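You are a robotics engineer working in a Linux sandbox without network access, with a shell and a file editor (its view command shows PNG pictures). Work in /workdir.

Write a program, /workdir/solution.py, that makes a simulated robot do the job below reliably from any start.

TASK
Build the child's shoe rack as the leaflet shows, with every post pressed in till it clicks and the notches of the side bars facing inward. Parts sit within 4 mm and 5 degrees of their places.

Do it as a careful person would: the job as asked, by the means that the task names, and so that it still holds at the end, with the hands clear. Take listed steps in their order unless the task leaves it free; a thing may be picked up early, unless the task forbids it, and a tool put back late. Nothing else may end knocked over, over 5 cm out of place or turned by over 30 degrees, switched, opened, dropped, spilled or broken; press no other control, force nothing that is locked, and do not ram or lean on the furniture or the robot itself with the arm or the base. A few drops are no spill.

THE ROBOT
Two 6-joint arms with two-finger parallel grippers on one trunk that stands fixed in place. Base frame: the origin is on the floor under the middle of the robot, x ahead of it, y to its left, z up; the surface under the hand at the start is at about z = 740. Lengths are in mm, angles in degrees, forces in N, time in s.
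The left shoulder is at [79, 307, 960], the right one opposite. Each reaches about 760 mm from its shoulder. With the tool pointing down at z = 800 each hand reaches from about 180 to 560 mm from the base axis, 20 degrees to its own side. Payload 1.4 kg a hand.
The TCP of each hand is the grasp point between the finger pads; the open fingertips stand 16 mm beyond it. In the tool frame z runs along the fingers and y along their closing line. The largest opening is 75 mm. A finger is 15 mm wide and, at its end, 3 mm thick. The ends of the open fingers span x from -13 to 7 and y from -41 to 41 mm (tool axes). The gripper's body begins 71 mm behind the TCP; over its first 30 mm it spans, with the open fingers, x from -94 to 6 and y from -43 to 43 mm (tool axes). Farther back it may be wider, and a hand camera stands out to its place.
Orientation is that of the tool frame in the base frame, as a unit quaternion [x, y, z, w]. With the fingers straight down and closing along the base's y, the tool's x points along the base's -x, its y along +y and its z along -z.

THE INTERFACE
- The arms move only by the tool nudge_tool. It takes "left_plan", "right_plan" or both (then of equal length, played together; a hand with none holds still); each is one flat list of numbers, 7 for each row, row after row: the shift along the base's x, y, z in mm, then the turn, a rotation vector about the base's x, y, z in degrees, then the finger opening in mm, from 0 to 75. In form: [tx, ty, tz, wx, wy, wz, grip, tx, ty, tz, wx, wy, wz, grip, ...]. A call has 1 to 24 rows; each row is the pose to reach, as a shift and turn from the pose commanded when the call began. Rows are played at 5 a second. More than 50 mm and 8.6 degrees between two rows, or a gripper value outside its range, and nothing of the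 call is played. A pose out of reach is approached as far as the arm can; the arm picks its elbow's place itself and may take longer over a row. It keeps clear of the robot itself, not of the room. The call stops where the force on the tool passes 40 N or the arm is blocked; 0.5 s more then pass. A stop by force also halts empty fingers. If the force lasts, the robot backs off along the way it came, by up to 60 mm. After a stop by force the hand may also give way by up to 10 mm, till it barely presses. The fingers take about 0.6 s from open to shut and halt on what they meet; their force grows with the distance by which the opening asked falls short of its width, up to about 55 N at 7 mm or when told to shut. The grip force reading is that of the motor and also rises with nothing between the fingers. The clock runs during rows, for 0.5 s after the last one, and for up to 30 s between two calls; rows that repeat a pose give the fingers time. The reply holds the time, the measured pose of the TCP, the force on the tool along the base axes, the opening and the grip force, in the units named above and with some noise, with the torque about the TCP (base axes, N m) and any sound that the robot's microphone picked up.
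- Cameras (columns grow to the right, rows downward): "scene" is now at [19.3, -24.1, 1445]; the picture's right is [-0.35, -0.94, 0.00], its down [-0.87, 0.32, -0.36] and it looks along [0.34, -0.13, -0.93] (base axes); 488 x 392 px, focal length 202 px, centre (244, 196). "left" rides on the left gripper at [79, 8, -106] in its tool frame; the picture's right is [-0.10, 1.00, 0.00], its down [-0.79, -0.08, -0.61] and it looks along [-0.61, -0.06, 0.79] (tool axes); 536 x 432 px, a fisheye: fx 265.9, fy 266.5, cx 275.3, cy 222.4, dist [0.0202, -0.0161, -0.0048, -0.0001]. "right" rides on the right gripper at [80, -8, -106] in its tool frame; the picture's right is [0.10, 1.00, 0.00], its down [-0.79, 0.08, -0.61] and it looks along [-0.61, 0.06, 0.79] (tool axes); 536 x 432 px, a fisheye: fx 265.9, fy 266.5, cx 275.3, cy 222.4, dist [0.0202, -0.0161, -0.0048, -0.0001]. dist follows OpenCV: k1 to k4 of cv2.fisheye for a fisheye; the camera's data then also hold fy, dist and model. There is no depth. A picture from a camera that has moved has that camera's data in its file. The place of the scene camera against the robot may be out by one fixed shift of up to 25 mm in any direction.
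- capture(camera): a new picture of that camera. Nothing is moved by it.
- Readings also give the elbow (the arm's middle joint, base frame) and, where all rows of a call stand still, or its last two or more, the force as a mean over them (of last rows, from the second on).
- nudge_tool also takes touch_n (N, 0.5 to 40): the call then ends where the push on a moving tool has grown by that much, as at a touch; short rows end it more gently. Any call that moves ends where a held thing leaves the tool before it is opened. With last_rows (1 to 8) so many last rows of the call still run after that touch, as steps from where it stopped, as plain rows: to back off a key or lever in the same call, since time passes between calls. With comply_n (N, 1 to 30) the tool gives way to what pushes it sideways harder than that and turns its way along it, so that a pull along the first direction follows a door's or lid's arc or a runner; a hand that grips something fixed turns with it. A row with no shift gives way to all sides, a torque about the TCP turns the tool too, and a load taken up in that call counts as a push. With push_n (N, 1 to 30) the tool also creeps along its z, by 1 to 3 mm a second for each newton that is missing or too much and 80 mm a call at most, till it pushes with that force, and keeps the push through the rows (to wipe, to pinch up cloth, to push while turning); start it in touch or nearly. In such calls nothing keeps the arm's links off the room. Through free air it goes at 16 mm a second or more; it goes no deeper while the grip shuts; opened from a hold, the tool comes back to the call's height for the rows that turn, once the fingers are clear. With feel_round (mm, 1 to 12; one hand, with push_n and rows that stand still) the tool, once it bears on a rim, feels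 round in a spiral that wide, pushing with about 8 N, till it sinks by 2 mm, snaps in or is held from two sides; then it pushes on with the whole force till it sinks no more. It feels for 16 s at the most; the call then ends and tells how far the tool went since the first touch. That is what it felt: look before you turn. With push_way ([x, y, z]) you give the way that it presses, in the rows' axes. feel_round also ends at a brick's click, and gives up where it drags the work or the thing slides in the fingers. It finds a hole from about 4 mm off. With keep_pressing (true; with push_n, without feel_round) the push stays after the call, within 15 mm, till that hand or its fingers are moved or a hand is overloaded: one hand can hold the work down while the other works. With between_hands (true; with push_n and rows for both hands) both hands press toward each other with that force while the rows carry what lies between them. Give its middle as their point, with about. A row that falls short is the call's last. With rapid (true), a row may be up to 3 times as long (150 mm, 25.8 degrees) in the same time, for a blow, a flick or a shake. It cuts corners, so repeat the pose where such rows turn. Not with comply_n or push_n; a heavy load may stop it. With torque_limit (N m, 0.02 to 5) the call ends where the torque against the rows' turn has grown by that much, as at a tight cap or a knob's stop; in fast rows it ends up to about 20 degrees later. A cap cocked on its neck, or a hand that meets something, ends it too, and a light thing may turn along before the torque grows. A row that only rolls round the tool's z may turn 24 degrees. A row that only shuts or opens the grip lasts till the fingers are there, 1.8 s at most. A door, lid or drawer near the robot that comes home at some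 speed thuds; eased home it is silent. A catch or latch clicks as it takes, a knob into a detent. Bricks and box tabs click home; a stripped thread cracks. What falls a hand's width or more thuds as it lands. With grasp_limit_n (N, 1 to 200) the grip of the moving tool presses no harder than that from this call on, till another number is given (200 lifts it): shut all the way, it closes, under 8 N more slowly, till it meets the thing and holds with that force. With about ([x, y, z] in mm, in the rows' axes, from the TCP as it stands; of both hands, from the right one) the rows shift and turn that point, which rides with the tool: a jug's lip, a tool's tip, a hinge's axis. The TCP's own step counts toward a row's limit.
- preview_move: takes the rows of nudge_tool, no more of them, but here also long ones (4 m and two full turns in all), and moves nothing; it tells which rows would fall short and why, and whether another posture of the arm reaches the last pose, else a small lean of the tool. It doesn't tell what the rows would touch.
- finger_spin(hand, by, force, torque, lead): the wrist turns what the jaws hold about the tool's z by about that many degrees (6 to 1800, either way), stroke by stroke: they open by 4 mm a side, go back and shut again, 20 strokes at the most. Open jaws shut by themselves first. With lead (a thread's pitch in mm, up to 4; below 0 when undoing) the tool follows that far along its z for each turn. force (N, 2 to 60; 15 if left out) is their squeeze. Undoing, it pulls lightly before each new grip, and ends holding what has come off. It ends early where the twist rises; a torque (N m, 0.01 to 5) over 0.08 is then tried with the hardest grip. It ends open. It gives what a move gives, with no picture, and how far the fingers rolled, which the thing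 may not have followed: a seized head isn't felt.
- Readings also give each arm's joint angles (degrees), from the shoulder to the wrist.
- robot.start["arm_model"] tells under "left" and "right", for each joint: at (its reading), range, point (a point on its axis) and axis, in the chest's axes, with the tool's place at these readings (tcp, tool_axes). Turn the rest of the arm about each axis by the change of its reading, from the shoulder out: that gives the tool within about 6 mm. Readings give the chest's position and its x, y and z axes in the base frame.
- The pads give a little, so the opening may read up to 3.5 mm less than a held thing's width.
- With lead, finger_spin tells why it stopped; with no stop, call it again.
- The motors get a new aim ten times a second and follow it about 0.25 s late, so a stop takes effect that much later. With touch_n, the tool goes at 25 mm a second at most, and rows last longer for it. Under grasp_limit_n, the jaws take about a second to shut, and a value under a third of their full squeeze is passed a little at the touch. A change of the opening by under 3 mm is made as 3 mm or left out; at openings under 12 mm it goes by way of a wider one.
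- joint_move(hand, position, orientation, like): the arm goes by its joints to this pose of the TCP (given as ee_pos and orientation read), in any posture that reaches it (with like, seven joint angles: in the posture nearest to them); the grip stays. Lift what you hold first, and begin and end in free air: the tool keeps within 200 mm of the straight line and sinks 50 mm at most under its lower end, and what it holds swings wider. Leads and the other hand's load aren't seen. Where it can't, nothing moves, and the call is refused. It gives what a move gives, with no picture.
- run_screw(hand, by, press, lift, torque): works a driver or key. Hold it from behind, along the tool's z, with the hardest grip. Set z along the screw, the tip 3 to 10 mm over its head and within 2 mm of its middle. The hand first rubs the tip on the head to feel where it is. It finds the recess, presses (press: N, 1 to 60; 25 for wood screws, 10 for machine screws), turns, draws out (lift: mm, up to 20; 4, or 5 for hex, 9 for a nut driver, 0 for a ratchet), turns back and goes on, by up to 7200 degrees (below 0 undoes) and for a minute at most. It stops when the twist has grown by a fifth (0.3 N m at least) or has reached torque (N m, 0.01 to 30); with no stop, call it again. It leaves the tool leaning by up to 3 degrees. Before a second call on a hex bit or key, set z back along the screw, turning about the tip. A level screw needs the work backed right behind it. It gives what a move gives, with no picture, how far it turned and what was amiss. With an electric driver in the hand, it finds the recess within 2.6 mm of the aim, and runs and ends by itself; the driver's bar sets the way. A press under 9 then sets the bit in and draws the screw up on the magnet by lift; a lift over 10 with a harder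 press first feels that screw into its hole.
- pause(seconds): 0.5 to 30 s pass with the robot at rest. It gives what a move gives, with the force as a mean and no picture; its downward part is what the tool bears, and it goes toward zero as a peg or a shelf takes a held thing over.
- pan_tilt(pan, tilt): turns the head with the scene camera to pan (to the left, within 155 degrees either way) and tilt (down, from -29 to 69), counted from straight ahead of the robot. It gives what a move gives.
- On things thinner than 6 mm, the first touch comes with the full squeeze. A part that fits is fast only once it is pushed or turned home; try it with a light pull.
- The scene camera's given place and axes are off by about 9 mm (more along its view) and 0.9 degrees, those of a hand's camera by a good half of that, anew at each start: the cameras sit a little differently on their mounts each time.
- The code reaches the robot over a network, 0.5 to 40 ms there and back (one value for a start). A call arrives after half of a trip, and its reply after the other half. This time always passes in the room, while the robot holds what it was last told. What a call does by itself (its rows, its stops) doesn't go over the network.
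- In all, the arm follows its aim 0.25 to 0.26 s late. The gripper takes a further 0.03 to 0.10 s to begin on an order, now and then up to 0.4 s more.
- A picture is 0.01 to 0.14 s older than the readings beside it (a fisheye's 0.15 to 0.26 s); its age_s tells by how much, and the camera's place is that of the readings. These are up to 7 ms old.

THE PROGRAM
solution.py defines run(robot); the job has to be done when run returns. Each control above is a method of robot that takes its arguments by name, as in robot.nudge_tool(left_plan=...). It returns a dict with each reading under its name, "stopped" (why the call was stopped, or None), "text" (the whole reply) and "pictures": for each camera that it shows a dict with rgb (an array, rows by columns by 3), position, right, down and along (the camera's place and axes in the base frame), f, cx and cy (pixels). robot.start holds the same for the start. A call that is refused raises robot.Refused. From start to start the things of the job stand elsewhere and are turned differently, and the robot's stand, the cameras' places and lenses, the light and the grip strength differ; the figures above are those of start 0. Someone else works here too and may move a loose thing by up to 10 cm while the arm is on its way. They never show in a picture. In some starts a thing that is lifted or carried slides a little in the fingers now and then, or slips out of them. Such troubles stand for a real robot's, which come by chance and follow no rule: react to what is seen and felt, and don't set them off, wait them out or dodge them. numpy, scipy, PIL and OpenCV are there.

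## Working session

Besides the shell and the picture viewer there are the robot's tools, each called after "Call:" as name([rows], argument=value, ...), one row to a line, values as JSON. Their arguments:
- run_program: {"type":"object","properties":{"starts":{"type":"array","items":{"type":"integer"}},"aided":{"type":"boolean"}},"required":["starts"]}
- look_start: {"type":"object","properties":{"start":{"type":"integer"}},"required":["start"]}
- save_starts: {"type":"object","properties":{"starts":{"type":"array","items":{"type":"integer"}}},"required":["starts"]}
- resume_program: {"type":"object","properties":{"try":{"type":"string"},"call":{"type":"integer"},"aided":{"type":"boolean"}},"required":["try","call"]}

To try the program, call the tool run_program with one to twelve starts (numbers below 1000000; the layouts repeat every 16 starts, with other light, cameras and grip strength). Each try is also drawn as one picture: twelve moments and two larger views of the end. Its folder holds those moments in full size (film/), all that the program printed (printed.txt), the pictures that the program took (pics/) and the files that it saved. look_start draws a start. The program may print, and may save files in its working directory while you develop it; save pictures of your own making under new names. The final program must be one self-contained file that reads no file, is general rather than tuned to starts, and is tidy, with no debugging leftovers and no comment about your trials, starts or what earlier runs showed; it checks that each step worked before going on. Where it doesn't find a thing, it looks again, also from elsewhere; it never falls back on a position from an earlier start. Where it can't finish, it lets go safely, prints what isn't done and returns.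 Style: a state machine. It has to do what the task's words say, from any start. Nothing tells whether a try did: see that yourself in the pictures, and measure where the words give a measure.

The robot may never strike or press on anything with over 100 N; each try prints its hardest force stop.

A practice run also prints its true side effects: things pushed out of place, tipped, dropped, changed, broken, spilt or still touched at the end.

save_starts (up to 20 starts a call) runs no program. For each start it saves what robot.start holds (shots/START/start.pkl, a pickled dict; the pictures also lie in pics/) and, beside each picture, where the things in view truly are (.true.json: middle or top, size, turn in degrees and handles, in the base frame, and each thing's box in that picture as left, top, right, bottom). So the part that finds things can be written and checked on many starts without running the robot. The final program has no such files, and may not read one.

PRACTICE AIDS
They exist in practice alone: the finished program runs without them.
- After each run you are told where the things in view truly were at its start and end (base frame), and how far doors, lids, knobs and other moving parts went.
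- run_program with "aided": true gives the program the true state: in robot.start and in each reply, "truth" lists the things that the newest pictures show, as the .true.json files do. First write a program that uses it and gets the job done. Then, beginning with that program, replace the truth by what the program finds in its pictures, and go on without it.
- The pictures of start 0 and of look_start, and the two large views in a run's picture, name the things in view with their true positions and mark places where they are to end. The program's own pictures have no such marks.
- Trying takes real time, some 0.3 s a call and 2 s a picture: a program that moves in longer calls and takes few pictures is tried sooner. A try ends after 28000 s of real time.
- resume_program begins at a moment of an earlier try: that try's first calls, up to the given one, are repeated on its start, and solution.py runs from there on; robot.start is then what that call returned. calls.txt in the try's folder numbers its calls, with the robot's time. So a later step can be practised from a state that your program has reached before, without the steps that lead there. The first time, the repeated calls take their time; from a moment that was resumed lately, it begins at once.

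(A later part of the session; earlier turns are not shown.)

```bash
cd /workdir; cat src/g_plan.py
```

```text
# ---------------------------------------------------------------- choosing grasps, relays and viewpoints

Grasp = collections.namedtuple("Grasp", "pose opening cost firm")
Move = collections.namedtuple("Move", "cost action hand part place tool opening partner", defaults=[None])
HOVER = 55.0
SPINS = np.array([turn("z", angle) for angle in range(0, 360, 15)])


def pinch(point, azimuth, tilt, depth):
    """A hand that has the point on the middle line of its pads, this far beyond the TCP."""
    return tool(point, azimuth, tilt) @ at(6 - 0.4 * depth, 0, -depth)


def rod_grasps(opening, rows):
    return [Grasp(flip @ pinch([0, 0, along], 0, tilt, depth), opening, cost, True)
            for along, tilt, depth, cost in rows for flip in (np.eye(4), turn("y", 180))]


def bar_grasps(rows):
    return [Grasp(turn("z", side) @ at(0, 0, 21) @ turn("y", roll) @ pinch([0, along, 0], 90, tilt, depth),
                  46 if abs(roll) > 45 else 38, cost, not roll) for along, tilt, roll, depth, cost in rows for side in (0, 180)]


BAR_GRASPS = bar_grasps(
    [(0, 0, 0, 4, 0.1), (0, 15, 0, 4, 0), (0, 30, 0, 4, 0.3), (0, 45, 0, 4, 1), (0, -15, 0, 4, 0.6),
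     (-21, 0, 0, 4, 0.8), (-21, 30, 0, 4, 0.8), (21, 0, 0, 4, 0.8), (-46, 15, 0, 4, 2), (-46, 45, 0, 4, 3.5)]
    + [(along, tilt, 0, 8, 1.2) for along in (-21, 0, 21) for tilt in (-20, -10, 0)] + [(33, tilt, 0, 8, 2) for tilt in (-8, 8)]
    + [(0, tilt, side * roll, 9, roll / 6) for tilt in (0, 20) for roll in (15, 26, 37) for side in (-1, 1)]
    + [(along, tilt, roll, 9, 2) for along, tilt in ((-50, 35), (50, -20), (-50, 0)) for roll in (-90, 90, 180)])
GRASPS = {
    POST: rod_grasps(36, [(42, 30, 0, 0), (42, 43, 0, 0.5), (42, 15, 0, 0.8), (33, 62, 9, 3), (33, 90, 9, 5),
                          (-33, 90, 9, 5), (33, -55, 9, 4)]),
    RAIL: rod_grasps(30, [(0, 90, 6, 0), (0, 70, 6, 0.5), (0, 110, 6, 0.5), (45, 90, 6, 1), (45, 70, 6, 1.3),
                          (-45, 90, 6, 1), (0, 90, 10.5, 1.5), (45, 80, 10.5, 2.5), (-45, 90, 10.5, 2.5)]),
    MIDDLE_BAR: BAR_GRASPS, TOP_BAR: BAR_GRASPS}


def moved_with(kind, old, new, T):
    """Pose T, moved as a part has moved from old to new; a rod's turn about itself or end for end doesn't count."""
    if kind.round:
        a, b = old[:3, 2], new[:3, 2]
        new = pose(aligned(a, np.sign(a @ b) * b)[:3, :3] @ old[:3, :3], new[:3, 3])
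    return new @ inv(old) @ T


def way_in(purpose, T):
    """The direction in which a hand comes to its pose."""
    if purpose == "meet":
        return T[..., :3, 2]
    across = T[..., :3, 1] * (purpose == "pick")
    return unit(across * across[..., 2:] - UP)


class Planner:
    """Rates hand poses by reach and clearance, and finds the cheapest chain of grasps that brings a part to its seat."""

    RELAY, CHEAP = {"hand_over": 3.0, "set_down": 4.0}, 4.5

    def __init__(self, belief, room, sight, start):
        self.belief, self.room, self.sight = belief, room, sight
        self.random, self.whim, self.shunned = np.random.default_rng(2), 0.0, []
        self.fields = {hand: View(hand, start["pictures"][hand]) for hand in HANDS}
        for hand, field in self.fields.items():
            field.cover_hand(MOUNTS[hand], WIDE)
            field.open = cv2.erode(field.open, np.ones((21, 21)))

    def shun(self, move, cost):
        """Hand poses like those of a move that has failed cost more from now on."""
        self.shunned += [(m.hand, m.tool, cost) for m in (move, move.partner) if m]

    def rate(self, hand, T, opening, purpose, part):
        """The cost of each pose in an array: infinite if the hand can't come to it."""
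        kin = self.belief.kin[hand]
        q = kin.inverse(np.array([shifted(T, -d * way_in(purpose, T)) for d in (0, 0.4 * HOVER, HOVER + 10)]))
        margin = kin.margin(q).min(0)
        cost = np.where(margin > 5, (np.maximum(22 - margin, 0) / 9) ** 2, np.inf)
        if purpose != "meet":
            cost[T[:, 2, 2] > -0.25] = np.inf
        i = np.flatnonzero(np.isfinite(cost))
        if len(i):
            gaps = self.room.clearance(hand, q[:, i], opening, ignore=[part], alone=True)
            gap = np.minimum(gaps.min(0), gaps[-1] - 6)
            cost[i] += np.where(gap > 0, (np.maximum(12 - gap, 0) / 6) ** 2, np.inf) + (np.maximum(22 - gaps[-1], 0) / 9) ** 2
            lever = kin.jacobian(q[0, i], T[i, :3, 3])[:, 2]
            give = np.sum(lever ** 2 / Arm.STIFFNESS, 1)
            cost[i] += (give / 5.5) ** 3 * (1 if purpose == "press" else 0.3) + 0.3 * (q[0, i, 5] / 1.5) ** 2
            if purpose == "press":
                aim = q[0, i] - 24 * lever / Arm.STIFFNESS
                cost[i] += 12 * ((kin.margin(aim) < 0) | (self.room.own_gap(self.room.body(hand, aim, opening)) < 0))
            if part.kind.round:
                cost[i] += (1 if purpose == "meet" else 12) * T[i, 2, 1] ** 2
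        for _, failed, penalty in (entry for entry in self.shunned if entry[0] == hand):
            cost += penalty * np.exp(-np.sum(((T - failed)[:, :3] / [0.5, 0.5, 0.5, 50]) ** 2, (1, 2)))
        return cost + self.whim * self.random.random(len(cost))

    def options(self, hand, part, grasps, places, purpose):
        """For each place of a part and each grasp: the cost and pose of the hand, a rod being turned as suits best."""
        spins = SPINS if part.kind.round else SPINS[:1]
        T = np.array(places)[:, None, None] @ spins @ np.array([g.pose for g in grasps])[:, None]
        cost, openings = np.zeros(T.shape[:3]), np.array([g.opening for g in grasps])
        for opening in set(openings):
            some = T[:, openings == opening]
            cost[:, openings == opening] = self.rate(hand, some.reshape(-1, 4, 4), opening, purpose, part).reshape(some.shape[:3])
        return cost.min(2), np.take_along_axis(T, cost.argmin(2)[:, :, None, None, None], 2)[:, :, 0]

    def stations(self, kind):
        """Poses in the air at which a part may go from hand to hand."""
        level = aligned(kind.axis, np.array([0, 1.0, 0])) @ at(*-kind.shape.ball[:3])
        yaws, rolls = ((0, -25, 25), [0]) if kind.round else ([0], range(0, 360, 30))
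        return [at(x, 0, z) @ turn("z", yaw + end) @ turn("y", roll) @ level for x, z in ((300, 1080), (380, 1060), (350, 1150))
                for yaw in yaws for end in (0, 180) for roll in rolls]

    def spots(self, part):
        """Poses for a bar on the table, with free room round them; rods would roll away."""
        if part.kind.round:
            return []
        low, high = self.room.low + 20, self.room.high - 20
        steps = np.arange(2500)[:, None] * [0.81917, 0.67104, 0.5497] + self.whim
        places = np.r_[low, 0] + steps % 1 * np.r_[high - low, 360]
        places = np.array([at(x, y, TABLE) @ turn("z", angle) @ part.kind.rests[0] for x, y, angle in places])
        balls = moved_balls(places, part.kind.balls)
        inside = np.all((balls[..., :2] > low) & (balls[..., :2] < high), (1, 2))
        return places[inside][self.room.distance(balls[inside] + [0, 0, 14, 0], [part]).min(1) > 13][:300]

    @staticmethod
    def apart(kind, grasps):
        """For each two grasps: nothing if both hands fit on the part at once, else infinity."""
        hands = np.array([moved_balls(g.pose, hand_balls(g.opening + 10)[0]) for g in grasps])
        if kind.round:
            hands[..., 0], hands[..., 1] = norm(hands[..., :2]), 0
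        return np.array([np.where(ball_gaps(hands, balls) > 14, 0, np.inf) for balls in hands])

    def relays(self, part, grasps, value, wanted, spots):
        """Lowers the value of each grasp where another hand or a spot on the table helps.

        Returns the first moves of these ways, and the cost of going on from each spot.
        Of the awkward grasps, only the wanted ones are followed up on the table.
        """
        moves, onward, price = {}, np.zeros(0), np.array([g.cost for g in grasps])
        stations, apart = self.stations(part.kind), self.apart(part.kind, grasps)
        air = {hand: self.options(hand, part, grasps, stations, "meet") for hand in HANDS}
        used = {hand: np.flatnonzero(wanted[hand] | (price < 1)) for hand in HANDS}
        table = {hand: self.options(hand, part, [grasps[g] for g in used[hand]], spots, "pick") for hand in HANDS if len(spots)}
        for _, hand in itertools.product(range(2), HANDS):
            other = OTHER[hand]
            total = air[hand][0][:, :, None] + apart + (air[other][0] + price + value[other])[:, None] + self.RELAY["hand_over"]
            for g in np.flatnonzero(total.min((0, 2)) < value[hand]):
                s, k = np.unravel_index(total[:, g].argmin(), total[:, g].shape)
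                T, value[hand][g] = air[hand][1][s, g], total[s, g, k]
                place = T @ inv(grasps[g].pose)
                partner = Move(0, "meet", other, part, place, air[other][1][s, k], grasps[k].opening + 10)
                moves[hand, g] = Move(total[s, g, k], "hand_over", hand, part, place, T, grasps[g].opening + 10, partner)
            if table:
                onward = np.min([(table[h][0] + (price + value[h])[used[h]]).min(1) for h in HANDS], 0)
                total = table[hand][0] + onward[:, None] + self.RELAY["set_down"]
                for g, costs, tools in zip(used[hand], total.T, table[hand][1].swapaxes(0, 1)):
                    s = costs.argmin()
                    if costs[s] < value[hand][g]:
                        value[hand][g] = costs[s]
                        moves[hand, g] = Move(costs[s], "set_down", hand, part, spots[s], tools[s], grasps[g].opening)
        return moves, onward

    def seatings(self, part, grasps, seat):
        """For each hand and grasp, the cost of bringing the part home; and the moves that do it."""
        place, value, moves = self.belief.shelf.pose @ seat.pose, {}, {}
        places = [place, place @ turn("y", 180)][:1 + part.kind.round]
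        for hand in HANDS:
            cost, T = self.options(hand, part, grasps, places, "press" if part.kind is POST else "fit")
            value[hand] = cost.min(0) + [0 if g.firm else np.inf for g in grasps]
            for g, end in enumerate(cost.argmin(0)):
                moves[hand, g] = Move(value[hand][g], "fit", hand, part, place, T[end, g], grasps[g].opening)
        return value, moves

    def pick(self, parts, seats, surcharges=None):
        """Shares the parts out among the seats: pairs of a seat and the move that takes up its part, the cheapest first."""
        grasps = GRASPS[parts[0].kind]
        price = np.array([g.cost for g in grasps])
        picks = {hand: [self.options(hand, part, grasps, [part.pose], "pick") for part in parts] for hand in HANDS}
        costs = np.array([[cost[0] + price for cost, _ in picks[hand]] for hand in HANDS])
        costs += 0 if surcharges is None else surcharges[:, None]
        wanted = dict(zip(HANDS, np.isfinite(costs).any(1)))
        values = [self.seatings(parts[0], grasps, seat)[0] for seat in seats]
        for with_help in (False, True):
            for value in values if with_help else ():
                self.relays(parts[0], grasps, value, wanted, self.spots(parts[0]))
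            totals = np.array([[costs[h] + value[hand] for h, hand in enumerate(HANDS)] for value in values])
            plans = []
            for s, p in zip(*linear_sum_assignment(totals.min((1, 3)).clip(max=100))):
                h, g = np.unravel_index(totals[s, :, p].argmin(), totals[s, :, p].shape)
                T = picks[HANDS[h]][p][1][0, g]
                plans.append((seats[s], Move(totals[s, h, p, g], "pick", HANDS[h], parts[p], parts[p].pose, T, grasps[g].opening)))
            if max(move.cost for _, move in plans) < self.CHEAP:
                break
        return sorted(plans, key=lambda plan: plan[1].cost)

    def carry(self, part, seat):
        """The best next move for a held part."""
        grasps = [self.present_grasp(part)] + GRASPS[part.kind]
        value, moves = self.seatings(part, grasps, seat)
        if value[part.hand][0] > self.CHEAP:
            wanted = {hand: np.arange(len(grasps)) < (hand == part.hand) for hand in HANDS}
            moves.update(self.relays(part, grasps, value, wanted, self.spots(part))[0])
        return moves[part.hand, 0]

    @staticmethod
    def present_grasp(part):
        return Grasp(inv(part.pose), 46 if part.kind in BARS else GRASPS[part.kind][0].opening, np.inf, True)

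    def holds(self, part, purpose):
        """Each grasp of a part where it is, for each hand, with the move that takes it."""
        grasps = GRASPS[part.kind]
        for hand in HANDS:
            cost, T = self.options(hand, part, grasps, [part.pose], purpose)
            for g, grasp in enumerate(grasps):
                yield grasp, Move(cost[0, g] + grasp.cost, purpose, hand, part, part.pose, T[0, g], grasp.opening)

    def easiest(self, part, purpose):
        return min((move for _, move in self.holds(part, purpose)), key=lambda move: move.cost)

    def standing_aside(self, posts, bars):
        """For each loose post, a surcharge unless it is among those that most keep a hand from one of the bars."""
        gaps = np.full(len(posts), 20.0)
        for bar in bars:
            with self.room.foreseen((), (POST,)):
                move = self.easiest(bar, "pick")
            if self.easiest(bar, "pick").cost > move.cost + 3:
                q = self.belief.kin[move.hand].inverse(np.array([shifted(move.tool, rise * UP) for rise in (0, 25, HOVER)]))
                body = self.room.body(move.hand, q, move.opening).reshape(-1, 4)
                gaps = np.minimum(gaps, [ball_gaps(moved_balls(post.pose, POST.balls), body) for post in posts])
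        return np.minimum((gaps - gaps.min()) / 2, 10)

    def stow(self, bar, seat, future):
        """The next move toward standing a bar where it is easy to bring to its seat in the future."""
        grasps, moves = GRASPS[bar.kind], [Move(np.inf, "set_down", bar.hand, bar, None, None, 0)]
        with self.room.foreseen(future[0], ()):
            spots = self.spots(bar)
        with self.room.foreseen(*future):
            onward = self.relays(bar, grasps, self.seatings(bar, grasps, seat)[0], dict.fromkeys(HANDS, False), spots)[1]
        if bar.hand:
            holds = [(self.present_grasp(bar), moves[0]._replace(cost=0))]
        else:
            holds = sorted(self.holds(bar, "pick"), key=lambda hold: hold[1].cost)[:12]
        for grasp, move in holds if len(spots) else ():
            cost, T = self.options(move.hand, bar, [grasp], spots, "pick")
            total = move.cost + self.RELAY["set_down"] + cost[:, 0] + onward
            s = total.argmin()
            move = move._replace(place=spots[s], tool=T[s, 0], opening=grasp.opening) if bar.hand else move
            moves.append(move._replace(cost=total[s]))
        return min(moves, key=lambda move: move.cost)

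    def lookout(self, hand, points, distance, across=None, unlike=(), avoid=None, part=None):
        """A pose from which the hand's camera has the points in plain view, if possible along a given line.

        It keeps off grazing views, which glare; and near the points, the outline of a given part is to stand out.
        """
        belief, kin, count, centre = self.belief, self.belief.kin[hand], 4000, points.mean(0)
        azimuth, tilt, right, down, far = self.random.uniform([-150, -15, -0.7, -0.8, 0.75], [150, 65, 0.7, 0.2, 1.5], (count, 5)).T
        T = np.tile(np.eye(4), (count, 1, 1))
        T[:, :3, :3] = Rotation.from_euler("ZY", np.c_[azimuth, 180 - tilt], degrees=True).as_matrix()
        seen_at = apply(MOUNTS[hand], unit(np.c_[right, down, np.ones(count)]) * distance * far[:, None])
        T[:, :3, 3] = centre - (T[:, :3, :3] @ seen_at[..., None])[..., 0]
        T[0] = belief.tool(hand)
        q, cameras = kin.inverse(T), T @ MOUNTS[hand]
        P, rays = apply(np.linalg.inv(cameras), points), centre - cameras[:, :3, 3]
        shown = self.fields[hand].shows(P)
        score = -1.5 * np.abs(np.log(norm(rays) / distance)) + 0.8 * unit(P)[..., 2].min(1)
        score += 2 * np.abs(unit(rays) @ across) if across is not None else -unit(rays)[:, 2]
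        score -= (np.maximum(unit(rays)[:, 2] + 0.35, 0) / 0.22) ** 2
        score -= sum(1.5 * np.exp(-norm(cameras[:, :3, 3] - eye) / 90) for eye in unlike)
        score -= 0.15 * np.nan_to_num(norm(q - belief.angles(hand))) + 1e3 * (kin.margin(q) < 10)
        score -= np.nan_to_num(np.maximum(q[:, 4] / DEG - 125, 0) / 20) ** 2
        order = np.argsort(-score - 4 * shown.mean(1))[:500]
        order = order[score[order] > -100]
        if len(order) and avoid is not None:
            order = order[ball_gaps(self.room.body(hand, q[order], WIDE), avoid) > 35]
        order = order[self.room.clearance(hand, q[order], WIDE) > 25][:30] if len(order) else order
        for i in order:
            surroundings = self.sight.surroundings(hand, [part], cameras[i])
            shown[i] &= self.sight.unhidden(P[i] * 0.95, P[i] * 0.95, None, *surroundings)
            if part:
                X = belief.where(part)
                outline = self.sight.outline(self.fields[hand], part.kind, inv(cameras[i]) @ X, surroundings)[0]
                outline = outline[norm(apply(X, outline)[:, None] - points).min(1) < 40]
                ends = part.kind.round * np.sum(np.abs(outline[:, 2]) >= part.kind.length / 2)
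                score[i] += 3 * np.tanh(len(outline) / 25) + 2 * np.tanh(ends / 3)
        return T[order[np.argmax(score[order] + 4 * shown[order].mean(1))]] if len(order) else None
```

```bash
cd /workdir; sed -i 's/surroundings(view.name, thing=t)/surroundings(view.name, [t])/; s/surroundings(view.name,thing=t)/surroundings(view.name,[t])/' dev/trace.py dev/common.py dev/fake.py
sed -i "s/survey choose search pick/survey choose review search pick/" mk.sh dev/fake.py
python - <<'E'
s=open('/workdir/dev/fake.py').read()
s=s.replace("""        r={'text':'','stopped':None}
""","""        return s.pause(0)
    def pause(s,seconds):
        r={'text':'','stopped':None}
""")
open('/workdir/dev/fake.py','w').write(s)
E
cd dev; cat > x.py <<'E'
from common import *
seat=leaflet()[2][0]
entry = seat.pose @ turn("y", -90) @ RAIL_ENTRY @ turn("y", 90)
for T in (seat.pose, entry): print(apply(T,[[0,0,-160],[0,0,160]]))
E
python x.py; time python fake.py 0v 4
```

```text
[[-160.   -40.5  134. ]
 [ 160.   -40.5  134. ]]
[[-153.5   -40.5   137.  ]
 [ 166.06  -40.5   153.75]]
   lower far left post survey 1.2s 8 7 None
   lower far left post choose 2.2s 8 7 ('left', np.float64(0.9), array([560.98, 337.34, 846.  ]), array([ 0.48, -0.13, -0.87]))
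   lower far left post pick 0.2s 12 8 ('left', np.float64(0.9), array([560.98, 337.34, 846.  ]), array([ 0.48, -0.13, -0.87]))
   lower far left post carry 0.0s 12 8 ('left', np.float64(0.6), array([536.12, 106.91, 844.68]), array([ 0.4 ,  0.3 , -0.87]))
   lower far left post fit 1.5s 17 11 ('left', np.float64(0.6), array([536.12, 106.91, 844.68]), array([ 0.4 ,  0.3 , -0.87]))
   lower far left post secure 0.1s 21 11 ('left', np.float64(0.6), array([536.12, 106.91, 844.68]), array([ 0.4 ,  0.3 , -0.87]))
   lower far right post choose 0.5s 21 11 ('left', np.float64(6.7), array([560.98, 287.34, 846.  ]), array([ 0.48, -0.13, -0.87]))
   lower far right post pick 0.3s 25 12 ('left', np.float64(6.7), array([560.98, 287.34, 846.  ]), array([ 0.48, -0.13, -0.87]))
   lower far right post carry 0.2s 25 12 ('left', np.float64(6.5), array([ 344.76,   37.95, 1146.97]), array([ 0.43, -0.87,  0.25]))
   lower far right post hand_over 0.7s 32 14 ('left', np.float64(6.5), array([ 344.76,   37.95, 1146.97]), array([ 0.43, -0.87,  0.25]))
   lower far right post carry 0.0s 32 14 ('right', np.float64(0.4), array([ 493.55, -202.94,  845.83]), array([ 0.31,  0.39, -0.87]))
   lower far right post fit 1.3s 36 17 ('right', np.float64(0.4), array([ 493.55, -202.94,  845.83]), array([ 0.31,  0.39, -0.87]))
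   lower far right post secure 0.1s 40 17 ('right', np.float64(0.4), array([ 493.55, -202.94,  845.83]), array([ 0.31,  0.39, -0.87]))
   lower near left post choose 0.3s 40 17 ('left', np.float64(0.4), array([560.98, 237.34, 846.  ]), array([ 0.48, -0.13, -0.87]))
   lower near left post pick 0.4s 44 18 ('left', np.float64(0.4), array([560.98, 237.34, 846.  ]), array([ 0.48, -0.13, -0.87]))
   lower near left post carry 0.1s 44 18 ('left', np.float64(0.2), array([392.32, 131.02, 845.99]), array([ 0.49, -0.07, -0.87]))
   lower near left post fit 1.2s 48 21 ('left', np.float64(0.2), array([392.32, 131.02, 845.99]), array([ 0.49, -0.07, -0.87]))
   lower near left post secure 0.1s 52 21 ('left', np.float64(0.2), array([392.32, 131.02, 845.99]), array([ 0.49, -0.07, -0.87]))
   lower near right post choose 0.3s 52 21 ('left', np.float64(1.2), array([560.98, 187.34, 846.  ]), array([ 0.48, -0.13, -0.87]))
   lower near right post pick 0.3s 56 22 ('left', np.float64(1.2), array([560.98, 187.34, 846.  ]), array([ 0.48, -0.13, -0.87]))
   lower near right post carry 0.1s 56 22 ('left', np.float64(1.0), array([ 352.88, -172.98,  845.97]), array([ 0.06, -0.5 , -0.87]))
   lower near right post fit 1.1s 62 25 ('left', np.float64(1.0), array([ 352.88, -172.98,  845.97]), array([ 0.06, -0.5 , -0.87]))
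   lower near right post secure 0.1s 66 25 ('left', np.float64(1.0), array([ 352.88, -172.98,  845.97]), array([ 0.06, -0.5 , -0.87]))
   right middle bar choose 1.4s 66 25 ('left', np.float64(5.3), array([355.42, 387.72, 760.72]), array([ 0.32,  0.63, -0.71]))
   right middle bar pick 0.3s 71 26 ('left', np.float64(5.3), array([355.42, 387.72, 760.72]), array([ 0.32,  0.63, -0.71]))
   right middle bar carry 0.0s 71 26 ('left', np.float64(0.6), array([ 372.71, -180.89,  867.96]), array([ 0.7 , -0.1 , -0.71]))
   right middle bar fit 1.6s 77 30 ('left', np.float64(0.6), array([ 372.71, -180.89,  867.96]), array([ 0.7 , -0.1 , -0.71]))
   right middle bar secure 0.4s 81 32 ('left', np.float64(0.6), array([ 372.71, -180.89,  867.96]), array([ 0.7 , -0.1 , -0.71]))
   left middle bar choose 0.8s 81 32 ('left', np.float64(6.0), array([383.63, 208.54, 765.  ]), array([ 0., -0., -1.]))
   left middle bar pick 0.4s 85 33 ('left', np.float64(6.0), array([383.63, 208.54, 765.  ]), array([ 0., -0., -1.]))
   left middle bar carry 0.5s 85 33 ('left', np.float64(5.6), array([349.13, 424.11, 765.16]), array([ 0., -0., -1.]))
   left middle bar set_down 0.4s 89 34 ('left', np.float64(5.6), array([349.13, 424.11, 765.16]), array([ 0., -0., -1.]))
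   left middle bar choose 0.1s 89 34 ('left', np.float64(1.0), array([350.81, 415.05, 763.72]), array([-0.05,  0.25, -0.97]))
   left middle bar pick 0.3s 94 35 ('left', np.float64(1.0), array([350.81, 415.05, 763.72]), array([-0.05,  0.25, -0.97]))
   left middle bar carry 0.0s 94 35 ('left', np.float64(0.1), array([462.68, 121.13, 872.12]), array([ 0.26, -0.04, -0.97]))
   left middle bar fit 1.6s 98 39 ('left', np.float64(0.1), array([462.68, 121.13, 872.12]), array([ 0.26, -0.04, -0.97]))
   left middle bar secure 0.4s 102 41 ('left', np.float64(0.1), array([462.68, 121.13, 872.12]), array([ 0.26, -0.04, -0.97]))
   lower far rail choose 0.2s 102 41 ('right', np.float64(2.7), array([ 469.56, -299.  ,  762.41]), array([ 0.34,  0.  , -0.94]))
   lower far rail pick 0.4s 106 42 ('right', np.float64(2.7), array([ 469.56, -299.  ,  762.41]), array([ 0.34,  0.  , -0.94]))
   lower far rail carry 0.1s 106 42 ('right', np.float64(1.1), array([485.49, -44.63, 877.39]), array([ 0.29,  0.3 , -0.91]))
   lower far rail fit 1.4s 113 45 ('right', np.float64(1.1), array([485.49, -44.63, 877.39]), array([ 0.29,  0.3 , -0.91]))
   lower far rail secure 0.3s 115 47 ('right', np.float64(1.1), array([485.49, -44.63, 877.39]), array([ 0.29,  0.3 , -0.91]))
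   lower middle rail choose 0.2s 115 47 ('right', np.float64(1.8), array([ 469.56, -419.  ,  762.41]), array([ 0.34,  0.  , -0.94]))
   lower middle rail pick 0.4s 119 48 ('right', np.float64(1.8), array([ 469.56, -419.  ,  762.41]), array([ 0.34,  0.  , -0.94]))
   lower middle rail carry 0.1s 119 48 ('right', np.float64(0.2), array([446.32, -38.84, 878.39]), array([ 0.05,  0.34, -0.94]))
   lower middle rail fit 1.6s 126 51 ('right', np.float64(0.2), array([446.32, -38.84, 878.39]), array([ 0.05,  0.34, -0.94]))
   lower middle rail secure 0.3s 128 53 ('right', np.float64(0.2), array([446.32, -38.84, 878.39]), array([ 0.05,  0.34, -0.94]))
   lower near rail choose 0.2s 128 53 ('right', np.float64(1.7), array([ 471.4, -459. ,  764. ]), array([ 0.,  0., -1.]))
   lower near rail pick 0.4s 133 54 ('right', np.float64(1.7), array([ 471.4, -459. ,  764. ]), array([ 0.,  0., -1.]))
   lower near rail carry 0.1s 133 54 ('right', np.float64(1.0), array([404.84, -32.4 , 879.51]), array([ 0.26, -0.04, -0.97]))
   lower near rail fit 1.6s 140 57 ('right', np.float64(1.0), array([404.84, -32.4 , 879.51]), array([ 0.26, -0.04, -0.97]))
   lower near rail secure 0.3s 142 59 ('right', np.float64(1.0), array([404.84, -32.4 , 879.51]), array([ 0.26, -0.04, -0.97]))
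   upper far left post choose 4.7s 142 59 ('left', np.float64(6.7), array([416.61, 300.23, 765.  ]), array([ 0., -0., -1.]))
   upper far left post pick 0.3s 146 60 ('left', np.float64(6.7), array([416.61, 300.23, 765.  ]), array([ 0., -0., -1.]))
   upper far left post carry 1.0s 146 60 ('left', np.float64(6.7), array([336.48,  80.19, 763.61]), array([ 0.,  0., -1.]))
   upper far left post set_down 4.8s 152 61 ('left', np.float64(6.7), array([336.48,  80.19, 763.61]), array([ 0.,  0., -1.]))
   upper far left post choose 0.1s 152 61 ('left', np.float64(2.0), array([612.9 , 339.1 , 844.91]), array([ 0.48, -0.48, -0.73]))
   upper far left post pick 0.7s 157 62 ('left', np.float64(2.0), array([612.9 , 339.1 , 844.91]), array([ 0.48, -0.48, -0.73]))
   upper far left post carry 0.0s 157 62 ('left', np.float64(1.1), array([538.48, 115.14, 967.5 ]), array([ 0.26, -0.63, -0.73]))
   upper far left post fit 0.9s 161 65 ('left', np.float64(1.1), array([538.48, 115.14, 967.5 ]), array([ 0.26, -0.63, -0.73]))
   upper far left post secure 0.0s 165 65 ('left', np.float64(1.1), array([538.48, 115.14, 967.5 ]), array([ 0.26, -0.63, -0.73]))
   upper far right post choose 0.2s 165 65 ('left', np.float64(6.9), array([610.98, 287.34, 846.  ]), array([ 0.48, -0.13, -0.87]))
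   upper far right post pick 0.2s 169 66 ('left', np.float64(6.9), array([610.98, 287.34, 846.  ]), array([ 0.48, -0.13, -0.87]))
   upper far right post carry 0.1s 169 66 ('left', np.float64(6.6), array([ 345.65,   38.14, 1147.49]), array([ 0.43, -0.87,  0.25]))
   upper far right post hand_over 0.5s 178 68 ('left', np.float64(6.6), array([ 345.65,   38.14, 1147.49]), array([ 0.43, -0.87,  0.25]))
   upper far right post carry 0.0s 178 68 ('right', np.float64(0.5), array([ 492.95, -201.51,  967.18]), array([ 0.4 ,  0.3 , -0.87]))
   upper far right post fit 0.8s 182 71 ('right', np.float64(0.5), array([ 492.95, -201.51,  967.18]), array([ 0.4 ,  0.3 , -0.87]))
   upper far right post secure 0.0s 186 71 ('right', np.float64(0.5), array([ 492.95, -201.51,  967.18]), array([ 0.4 ,  0.3 , -0.87]))
   upper near left post choose 0.1s 186 71 ('left', np.float64(0.6), array([611.5, 238.6, 846. ]), array([ 0.43, -0.25, -0.87]))
   upper near left post pick 0.3s 191 72 ('left', np.float64(0.6), array([611.5, 238.6, 846. ]), array([ 0.43, -0.25, -0.87]))
   upper near left post carry 0.0s 191 72 ('left', np.float64(0.3), array([391.42, 129.7 , 966.73]), array([ 0.49,  0.06, -0.87]))
   upper near left post fit 0.9s 195 75 ('left', np.float64(0.3), array([391.42, 129.7 , 966.73]), array([ 0.49,  0.06, -0.87]))
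   upper near left post secure 0.0s 199 75 ('left', np.float64(0.3), array([391.42, 129.7 , 966.73]), array([ 0.49,  0.06, -0.87]))
   upper near right post choose 0.1s 199 75 ('left', np.float64(3.0), array([613.81, 189.8 , 844.91]), array([ 0.34, -0.59, -0.73]))
   upper near right post pick 0.3s 203 76 ('left', np.float64(3.0), array([613.81, 189.8 , 844.91]), array([ 0.34, -0.59, -0.73]))
   upper near right post carry 0.0s 203 76 ('left', np.float64(2.0), array([ 349.11, -174.75,  966.74]), array([ 0.54, -0.42, -0.73]))
   upper near right post fit 1.3s 209 79 ('left', np.float64(2.0), array([ 349.11, -174.75,  966.74]), array([ 0.54, -0.42, -0.73]))
   upper near right post secure 0.0s 213 79 ('left', np.float64(2.0), array([ 349.11, -174.75,  966.74]), array([ 0.54, -0.42, -0.73]))
   left top bar choose 0.0s 213 79 ('left', np.float64(1.7), array([584.2 , 407.3 , 762.26]), array([ 0.5 , -0.03, -0.87]))
   left top bar pick 0.4s 218 80 ('left', np.float64(1.7), array([584.2 , 407.3 , 762.26]), array([ 0.5 , -0.03, -0.87]))
   left top bar carry 0.0s 218 80 ('left', np.float64(0.2), array([462.21, 121.19, 991.25]), array([ 0.49, -0.07, -0.87]))
   left top bar fit 1.0s 222 84 ('left', np.float64(0.2), array([462.21, 121.19, 991.25]), array([ 0.49, -0.07, -0.87]))
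   left top bar secure 0.3s 226 86 ('left', np.float64(0.2), array([462.21, 121.19, 991.25]), array([ 0.49, -0.07, -0.87]))
   right top bar choose 0.0s 226 86 ('right', np.float64(2.5), array([336.37,  69.54, 760.72]), array([ 0.01,  0.71, -0.71]))
   right top bar pick 0.4s 231 87 ('right', np.float64(2.5), array([336.37,  69.54, 760.72]), array([ 0.01,  0.71, -0.71]))
   right top bar carry 0.0s 231 87 ('right', np.float64(0.2), array([ 419.54, -187.47,  990.21]), array([ 0.7 , -0.1 , -0.71]))
   right top bar fit 1.0s 236 91 ('right', np.float64(0.2), array([ 419.54, -187.47,  990.21]), array([ 0.7 , -0.1 , -0.71]))
   right top bar secure 0.2s 240 93 ('right', np.float64(0.2), array([ 419.54, -187.47,  990.21]), array([ 0.7 , -0.1 , -0.71]))
   upper far rail choose 0.2s 240 93 ('right', np.float64(6.9), array([ 469.56, -339.  ,  762.41]), array([ 0.34,  0.  , -0.94]))
   upper far rail pick 0.3s 244 94 ('right', np.float64(6.9), array([ 469.56, -339.  ,  762.41]), array([ 0.34,  0.  , -0.94]))
   upper far rail carry 0.0s 244 94 ('right', np.float64(3.5), array([484.23, -44.27, 999.82]), array([ 0.51,  0.27, -0.81]))
   upper far rail fit 1.4s 252 97 ('right', np.float64(3.5), array([484.23, -44.27, 999.82]), array([ 0.51,  0.27, -0.81]))
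   upper far rail secure 0.2s 254 99 ('right', np.float64(3.5), array([484.23, -44.27, 999.82]), array([ 0.51,  0.27, -0.81]))
   upper middle rail choose 0.2s 254 99 ('right', np.float64(6.8), array([ 469.56, -379.  ,  762.41]), array([ 0.34,  0.  , -0.94]))
   upper middle rail pick 0.4s 259 100 ('right', np.float64(6.8), array([ 469.56, -379.  ,  762.41]), array([ 0.34,  0.  , -0.94]))
   upper middle rail carry 0.0s 259 100 ('right', np.float64(3.4), array([444.28, -39.93, 999.25]), array([ 0.51,  0.27, -0.81]))
   upper middle rail fit 1.0s 266 103 ('right', np.float64(3.4), array([444.28, -39.93, 999.25]), array([ 0.51,  0.27, -0.81]))
   upper middle rail secure 0.2s 268 105 ('right', np.float64(3.4), array([444.28, -39.93, 999.25]), array([ 0.51,  0.27, -0.81]))
   upper near rail choose 0.2s 268 105 ('right', np.float64(6.1), array([ 469.56, -260.14,  762.26]), array([ 0.34,  0.24, -0.91]))
   upper near rail pick 0.4s 273 106 ('right', np.float64(6.1), array([ 469.56, -260.14,  762.26]), array([ 0.34,  0.24, -0.91]))
   upper near rail carry 0.0s 273 106 ('right', np.float64(1.9), array([ 405.09,  -33.43, 1000.04]), array([ 0.29,  0.3 , -0.91]))
   upper near rail fit 1.5s 280 109 ('right', np.float64(1.9), array([ 405.09,  -33.43, 1000.04]), array([ 0.29,  0.3 , -0.91]))
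   upper near rail secure 0.2s 282 111 ('right', np.float64(1.9), array([ 405.09,  -33.43, 1000.04]), array([ 0.29,  0.3 , -0.91]))
   upper near rail choose 0.0s 282 111 ('right', np.float64(1.9), array([ 405.09,  -33.43, 1000.04]), array([ 0.29,  0.3 , -0.91]))
   upper near rail inspect 0.6s 284 113 ('right', np.float64(1.9), array([ 405.09,  -33.43, 1000.04]), array([ 0.29,  0.3 , -0.91]))
   upper near rail recover 0.0s 284 113 ('right', np.float64(1.9), array([ 405.09,  -33.43, 1000.04]), array([ 0.29,  0.3 , -0.91]))
   upper near rail recover 0.0s 285 113 ('right', np.float64(1.9), array([ 405.09,  -33.43, 1000.04]), array([ 0.29,  0.3 , -0.91]))
The rack is built.
   upper near rail finish 0.1s 286 113 ('right', np.float64(1.9), array([ 405.09,  -33.43, 1000.04]), array([ 0.29,  0.3 , -0.91]))
L4 56s calls 286 pics 113 rows 2604 worst (1, 'pick', 'left top bar', 'left') Ppl1 fl1 Ppl7 hl fr0 Ppl0 fl0 Ppl1 fl1 Mpl5 fl1 Mpl6 sl Mpl1 fl0 Rpr3 fr1 Rpr2 fr0 Rpr2 fr1 Tpl7 sl Ppl2 fl1 Ppl7 hl fr0 Ppl1 fl0 Ppl3 fl2 Tpl2 fl0 Tpr2 fr0 Rpr7 fr4 Rpr7 fr3 Rpr6 fr2
real	0m56.488s
user	0m52.762s
sys	0m3.782s
```

```bash
cd /workdir; for d in runs/*; do echo $d $(stat -c '%w' $d | cut -c12-19) $(stat -c '%y' $d/printed.txt | cut -c12-19) $(tail -1 $d/calls.txt | cut -c1-60); done; ./mk.sh
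```

```text
runs/002_start7 20:09:40
runs/003_start4 20:10:36 20:10:50 12 12.1 s capture
runs/004_start4 20:14:42 20:16:30 86 98.6 s nudge_tool
runs/005_start4 20:18:28 20:21:29 118 138.4 s capture
runs/006_start4 20:29:24 20:32:59 198 122.9 s capture
runs/007_start4 20:36:08 20:37:27 41 53.3 s capture
runs/008_start4 20:41:55 20:42:54 31 29.8 s capture
runs/009_start4 20:44:20 20:45:56 54 47.2 s capture
runs/010_start4 20:53:32 20:56:05 129 138.0 s capture
runs/011_start4 20:57:15 20:58:01 59 59.6 s capture
runs/012_start0 21:06:53 21:10:35 92 175.2 s nudge_tool
runs/012_start14 21:06:55 21:10:22 92 179.8 s nudge_tool
runs/012_start3 21:06:54 21:10:21 92 180.4 s nudge_tool
runs/012_start9 21:06:54 21:10:15 92 180.9 s nudge_tool
runs/013_start0 22:12:59 22:13:06 7 5.0 s preview_move
runs/014_start4 22:15:58 22:20:52 120 221.5 s nudge_tool
runs/015_start4 22:39:05 23:00:44 636 686.5 s nudge_tool
runs/016_start4 23:10:49 23:36:13 629 722.2 s nudge_tool
runs/017_start4 23:48:13 00:21:57 733 845.9 s nudge_tool
runs/018_start1 00:59:21 01:31:26 507 837.0 s nudge_tool
runs/019_start1 01:39:39 01:39:57 8 6.4 s capture
runs/020_start1 01:40:54 01:42:11 39 27.0 s capture
stat: cannot statx 'runs/002_start7/printed.txt': No such file or directory
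tail: cannot open 'runs/002_start7/calls.txt' for reading: No such file or directory
```

Call:
run_program(starts=[0,2,3,5], aided=true)

```text
start 0: the program ran to its end; ended at 1180 s after 812 calls; force stops 0; side effects: none; picture: runs/021_start0/film.png
truly, at the start (base frame, mm): bottom shelf middle [357.0, -115.0, 753.0], turned -89.0 degrees; middle side bar middle [251.0, 298.0, 760.0], turned -92.0 degrees; middle side bar middle [241.0, 139.0, 760.0], turned 96.0 degrees; rack rail middle [325.0, -359.0, 758.0], turned 0.0 degrees; rack rail middle [325.0, -399.0, 758.0], turned 0.0 degrees; rack rail middle [325.0, -439.0, 758.0], turned 0.0 degrees; top side bar middle [241.0, 203.0, 759.0], turned -85.0 degrees; top side bar middle [287.0, 86.0, 759.0], turned 88.0 degrees; rack rail middle [325.0, -479.0, 758.0], turned 0.0 degrees; rack rail middle [325.0, -519.0, 758.0], turned 0.0 degrees; rack rail middle [325.0, -559.0, 758.0], turned 0.0 degrees; rack post middle [415.0, 274.0, 807.0], turned -87.0 degrees; rack post middle [417.0, 224.0, 807.0], turned -87.0 degrees; rack post middle [420.0, 174.0, 807.0], turned -87.0 degrees; rack post middle [422.0, 124.0, 807.0], turned -87.0 degrees; rack post middle [465.0, 276.0, 807.0], turned -87.0 degrees
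truly, at the end (base frame, mm): bottom shelf middle [357.0, -115.0, 753.0], turned -89.0 degrees; middle side bar middle [354.0, 40.0, 868.0], turned -89.0 degrees; middle side bar middle [359.0, -271.0, 868.0], turned 91.0 degrees; rack rail middle [397.0, -117.0, 996.0], turned 91.0 degrees; rack rail middle [316.0, -118.0, 874.0], turned 91.0 degrees; rack rail middle [357.0, -118.0, 996.0], turned 91.0 degrees; top side bar middle [360.0, -272.0, 989.0], turned 91.0 degrees; top side bar middle [354.0, 41.0, 989.0], turned -89.0 degrees; rack rail middle [363.0, -116.0, 823.0], turned 101.0 degrees; rack rail middle [357.0, -117.0, 874.0], turned 91.0 degrees; rack rail middle [397.0, -116.0, 874.0], turned 91.0 degrees; rack post middle [426.0, 41.0, 807.0], turned -164.0 degrees; rack post middle [282.0, 38.0, 807.0], turned -135.0 degrees; rack post middle [288.0, -272.0, 807.0], turned -29.0 degrees; rack post middle [432.0, -269.0, 807.0], turned -89.0 degrees; rack post middle [426.0, 42.0, 929.0], turned -134.0 degrees
lower near right post, fit: the post doesn't go in
upper middle rail, secure: the rail has not sunk into its place
upper near rail, secure: the rail has not sunk into its place
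upper near rail, choose: no hand can bring a rail there
upper near rail, choose: no hand can bring a rail there
upper near rail, choose: no hand can bring a rail there
upper near rail, choose: no hand can bring a rail there
upper near rail, choose: no hand can bring a rail there
upper near rail, choose: no hand can bring a rail there
upper near rail, choose: no hand can bring a rail there
Not done: upper near rail
calls 812 real 2258 {'preview_move': 142, 'preview_move n': 139, 'nudge_tool': 1532, 'nudge_tool n': 370, 'capture': 222, 'capture n': 152, 'pause': 233, 'pause n': 151}

start 2: the program ran to its end; ended at 869 s after 602 calls; force stops 0; side effects: none; picture: runs/021_start2/film.png
truly, at the start (base frame, mm): bottom shelf middle [369.0, 33.0, 753.0], turned -86.0 degrees; middle side bar middle [289.0, 489.0, 760.0], turned 66.0 degrees; middle side bar middle [244.0, 280.0, 760.0], turned 72.0 degrees; rack rail middle [324.0, -202.0, 758.0], turned -2.0 degrees; rack rail middle [323.0, -242.0, 758.0], turned -2.0 degrees; rack rail middle [322.0, -282.0, 758.0], turned -2.0 degrees; top side bar middle [242.0, 395.0, 759.0], turned -85.0 degrees; top side bar middle [214.0, 43.0, 759.0], turned -1.0 degrees; rack rail middle [321.0, -322.0, 758.0], turned -2.0 degrees; rack rail middle [319.0, -362.0, 758.0], turned -2.0 degrees; rack rail middle [318.0, -402.0, 758.0], turned -2.0 degrees; rack post middle [440.0, 428.0, 807.0], turned -98.0 degrees; rack post middle [434.0, 379.0, 807.0], turned -98.0 degrees; rack post middle [427.0, 329.0, 807.0], turned -98.0 degrees; rack post middle [420.0, 279.0, 807.0], turned -98.0 degrees; rack post middle [490.0, 421.0, 807.0], turned -98.0 degrees
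truly, at the end (base frame, mm): bottom shelf middle [369.0, 33.0, 753.0], turned -86.0 degrees; middle side bar middle [359.0, 188.0, 868.0], turned -86.0 degrees; middle side bar middle [379.0, -122.0, 868.0], turned 94.0 degrees; rack rail middle [409.0, 34.0, 874.0], turned 94.0 degrees; rack rail middle [325.0, 11.0, 827.0], turned 97.0 degrees; rack rail middle [293.0, 150.0, 763.0], turned 66.0 degrees; top side bar middle [242.0, 395.0, 759.0], turned -85.0 degrees; top side bar middle [214.0, 43.0, 759.0], turned -1.0 degrees; rack rail middle [254.0, -278.0, 754.0], turned -86.0 degrees; rack rail middle [369.0, 31.0, 874.0], turned 94.0 degrees; rack rail middle [324.0, 22.0, 881.0], turned 91.0 degrees; rack post middle [307.0, -127.0, 807.0], turned 126.0 degrees; rack post middle [287.0, 183.0, 807.0], turned -160.0 degrees; rack post middle [451.0, -117.0, 807.0], turned -161.0 degrees; rack post middle [490.0, 421.0, 807.0], turned -98.0 degrees; rack post middle [483.0, 372.0, 807.0], turned -98.0 degrees
lower near rail, secure: the rail has not sunk into its place
lower near rail, pick: the fingers missed the rail
lower near rail, pick: the fingers missed the rail
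lower near rail, pick: the fingers missed the rail
lower near rail, secure: the rail has not sunk into its place
lower near rail, fit: the rail or the shelf has moved
lower near rail, secure: the rail has not sunk into its place
lower near rail, fit: the rail doesn't go in
lower near rail, fit: the rail and its seat are not seen well enough
lower near rail, review: the shelf is not where it was
lower near rail, fit: the rail or the shelf has moved
Not done: lower near rail, upper far left post, upper far right post, upper near left post, upper near right post, left top bar, right top bar, upper far rail, upper middle rail, upper near rail
calls 602 real 1626 {'preview_move': 97, 'preview_move n': 114, 'nudge_tool': 1094, 'nudge_tool n': 265, 'capture': 181, 'capture n': 112, 'pause': 171, 'pause n': 111}

start 3: the program ran to its end; ended at 856 s after 595 calls; force stops 0; side effects: sr rail3 on the floor; picture: runs/021_start3/film.png
truly, at the start (base frame, mm): bottom shelf middle [451.0, -72.0, 753.0], turned -100.0 degrees; middle side bar middle [449.0, 381.0, 760.0], turned 29.0 degrees; middle side bar middle [415.0, 200.0, 760.0], turned 97.0 degrees; rack rail middle [475.0, -308.0, 758.0], turned 0.0 degrees; rack rail middle [475.0, -348.0, 758.0], turned 0.0 degrees; rack rail middle [475.0, -388.0, 758.0], turned 0.0 degrees; top side bar middle [677.0, 175.0, 759.0], turned -10.0 degrees; top side bar middle [414.0, 143.0, 759.0], turned 88.0 degrees; rack rail middle [475.0, -428.0, 758.0], turned 0.0 degrees; rack rail middle [475.0, -468.0, 758.0], turned 0.0 degrees; rack rail middle [475.0, -508.0, 758.0], turned 0.0 degrees; rack post middle [559.0, 310.0, 807.0], turned -92.0 degrees; rack post middle [558.0, 260.0, 807.0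], turned -92.0 degrees; rack post middle [556.0, 210.0, 807.0], turned -92.0 degrees; rack post middle [554.0, 160.0, 807.0], turned -92.0 degrees; rack post middle [609.0, 308.0, 807.0], turned -92.0 degrees
truly, at the end (base frame, mm): bottom shelf middle [451.0, -72.0, 753.0], turned -100.0 degrees; middle side bar middle [479.0, 81.0, 868.0], turned -100.0 degrees; middle side bar middle [424.0, -225.0, 868.0], turned 80.0 degrees; rack rail middle [487.0, -76.0, 881.0], turned 82.0 degrees; rack rail middle [494.0, -66.0, 826.0], turned 79.0 degrees; rack rail middle [475.0, -389.0, 758.0], turned 0.0 degrees; top side bar middle [677.0, 175.0, 759.0], turned -10.0 degrees; top side bar middle [414.0, 143.0, 759.0], turned 88.0 degrees; rack rail middle [182.0, -687.0, 6.0], turned -37.0 degrees; rack rail middle [475.0, -469.0, 758.0], turned 0.0 degrees; rack rail middle [475.0, -509.0, 758.0], turned 0.0 degrees; rack post middle [353.0, -212.0, 807.0], turned -145.0 degrees; rack post middle [408.0, 93.0, 807.0], turned -159.0 degrees; rack post middle [550.0, 68.0, 807.0], turned -145.0 degrees; rack post middle [495.0, -237.0, 807.0], turned -23.0 degrees; rack post middle [609.0, 308.0, 807.0], turned -92.0 degrees
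lower far right post, fit: the post doesn't go in
lower far right post, fit: the post and its seat are not seen well enough
lower far right post, fit: the post doesn't go in
lower near right post: stopped in row 6 (left hand): the arm was blocked; the commanded pose is now the measured one
lower far rail, secure: the rail has not sunk into its place
lower far rail, fit: the rail doesn't go in
lower far rail, fit: the rail doesn't go in
lower far rail, fit: the rail doesn't go in
lower far rail, fit: the rail doesn't go in
lower far rail, fit: the rail doesn't go in
lower far rail, secure: the rail has not sunk into its place
lower far rail, fit: the rail doesn't go in
lower far rail, fit: the rail doesn't go in
lower far rail, fit: the rail doesn't go in
lower far rail, fit: the rail or the shelf has moved
Not done: lower far rail, lower middle rail, lower near rail, upper far left post, upper far right post, upper near left post, upper near right post, left top bar, right top bar, upper far rail, upper middle rail, upper near rail
calls 595 real 1667 {'preview_move': 83, 'preview_move n': 97, 'nudge_tool': 1142, 'nudge_tool n': 269, 'capture': 185, 'capture n': 115, 'pause': 175, 'pause n': 114}

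start 5: the program ran to its end; ended at 1285 s after 889 calls; force stops 0; side effects: none; picture: runs/021_start5/film.png
truly, at the start (base frame, mm): bottom shelf middle [317.0, -78.0, 753.0], turned -106.0 degrees; middle side bar middle [240.0, 380.0, 760.0], turned 159.0 degrees; middle side bar middle [246.0, 206.0, 760.0], turned 90.0 degrees; rack rail middle [325.0, -309.0, 758.0], turned 0.0 degrees; rack rail middle [325.0, -349.0, 758.0], turned 0.0 degrees; rack rail middle [325.0, -389.0, 758.0], turned 0.0 degrees; top side bar middle [271.0, 262.0, 759.0], turned -94.0 degrees; top side bar middle [261.0, 150.0, 759.0], turned -85.0 degrees; rack rail middle [325.0, -429.0, 758.0], turned 0.0 degrees; rack rail middle [325.0, -469.0, 758.0], turned 0.0 degrees; rack rail middle [325.0, -509.0, 758.0], turned 0.0 degrees; rack post middle [458.0, 329.0, 807.0], turned -104.0 degrees; rack post middle [445.0, 280.0, 807.0], turned -104.0 degrees; rack post middle [433.0, 232.0, 807.0], turned -104.0 degrees; rack post middle [421.0, 183.0, 807.0], turned -104.0 degrees; rack post middle [506.0, 317.0, 807.0], turned -104.0 degrees
truly, at the end (base frame, mm): bottom shelf middle [317.0, -78.0, 753.0], turned -106.0 degrees; middle side bar middle [274.0, -227.0, 868.0], turned 74.0 degrees; middle side bar middle [361.0, 70.0, 868.0], turned -106.0 degrees; rack rail middle [325.0, -308.0, 758.0], turned 0.0 degrees; rack rail middle [356.0, -90.0, 874.0], turned 74.0 degrees; rack rail middle [325.0, -388.0, 758.0], turned 0.0 degrees; top side bar middle [274.0, -227.0, 989.0], turned 74.0 degrees; top side bar middle [297.0, 411.0, 759.0], turned -85.0 degrees; rack rail middle [325.0, -428.0, 758.0], turned 0.0 degrees; rack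 rail middle [318.0, -79.0, 874.0], turned 74.0 degrees; rack rail middle [279.0, -68.0, 874.0], turned 74.0 degrees; rack post middle [205.0, -207.0, 807.0], turned 74.0 degrees; rack post middle [291.0, 91.0, 807.0], turned -150.0 degrees; rack post middle [343.0, -247.0, 807.0], turned -62.0 degrees; rack post middle [205.0, -207.0, 929.0], turned 104.0 degrees; rack post middle [292.0, 90.0, 929.0], turned 149.0 degrees
lower near rail, secure: the rail has not sunk into its place
lower near rail, fit: the rail and its seat are not seen well enough
upper near right post, fit: the post and its seat are not seen well enough
right top bar, secure: the top bar has not sunk into its place
left top bar, fit: the top bar doesn't go in
left top bar, fit: the top bar doesn't go in
left top bar, fit: the top bar doesn't go in
left top bar, fit: the top bar doesn't go in
left top bar, fit: the top bar doesn't go in
left top bar, fit: the top bar doesn't go in
left top bar, fit: the top bar doesn't go in
left top bar, fit: the top bar doesn't go in
left top bar, fit: the top bar doesn't go in
left top bar, fit: the top bar doesn't go in
left top bar, fit: the top bar doesn't go in
Not done: left top bar, right top bar, upper far rail, upper middle rail, upper near rail
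calls 889 real 2603 {'preview_move': 144, 'preview_move n': 149, 'nudge_tool': 1769, 'nudge_tool n': 397, 'capture': 258, 'capture n': 172, 'pause': 295, 'pause n': 171}
```

```bash
cd /workdir; sed -n 1,60p /tmp/mon.txt | cut -c1-130; tail -22 /tmp/mon.txt | cut -c1-130
```

```text
nohup: failed to run command 'setsid': No such file or directory
nohup: failed to run command 'setsid': No such file or directory
```

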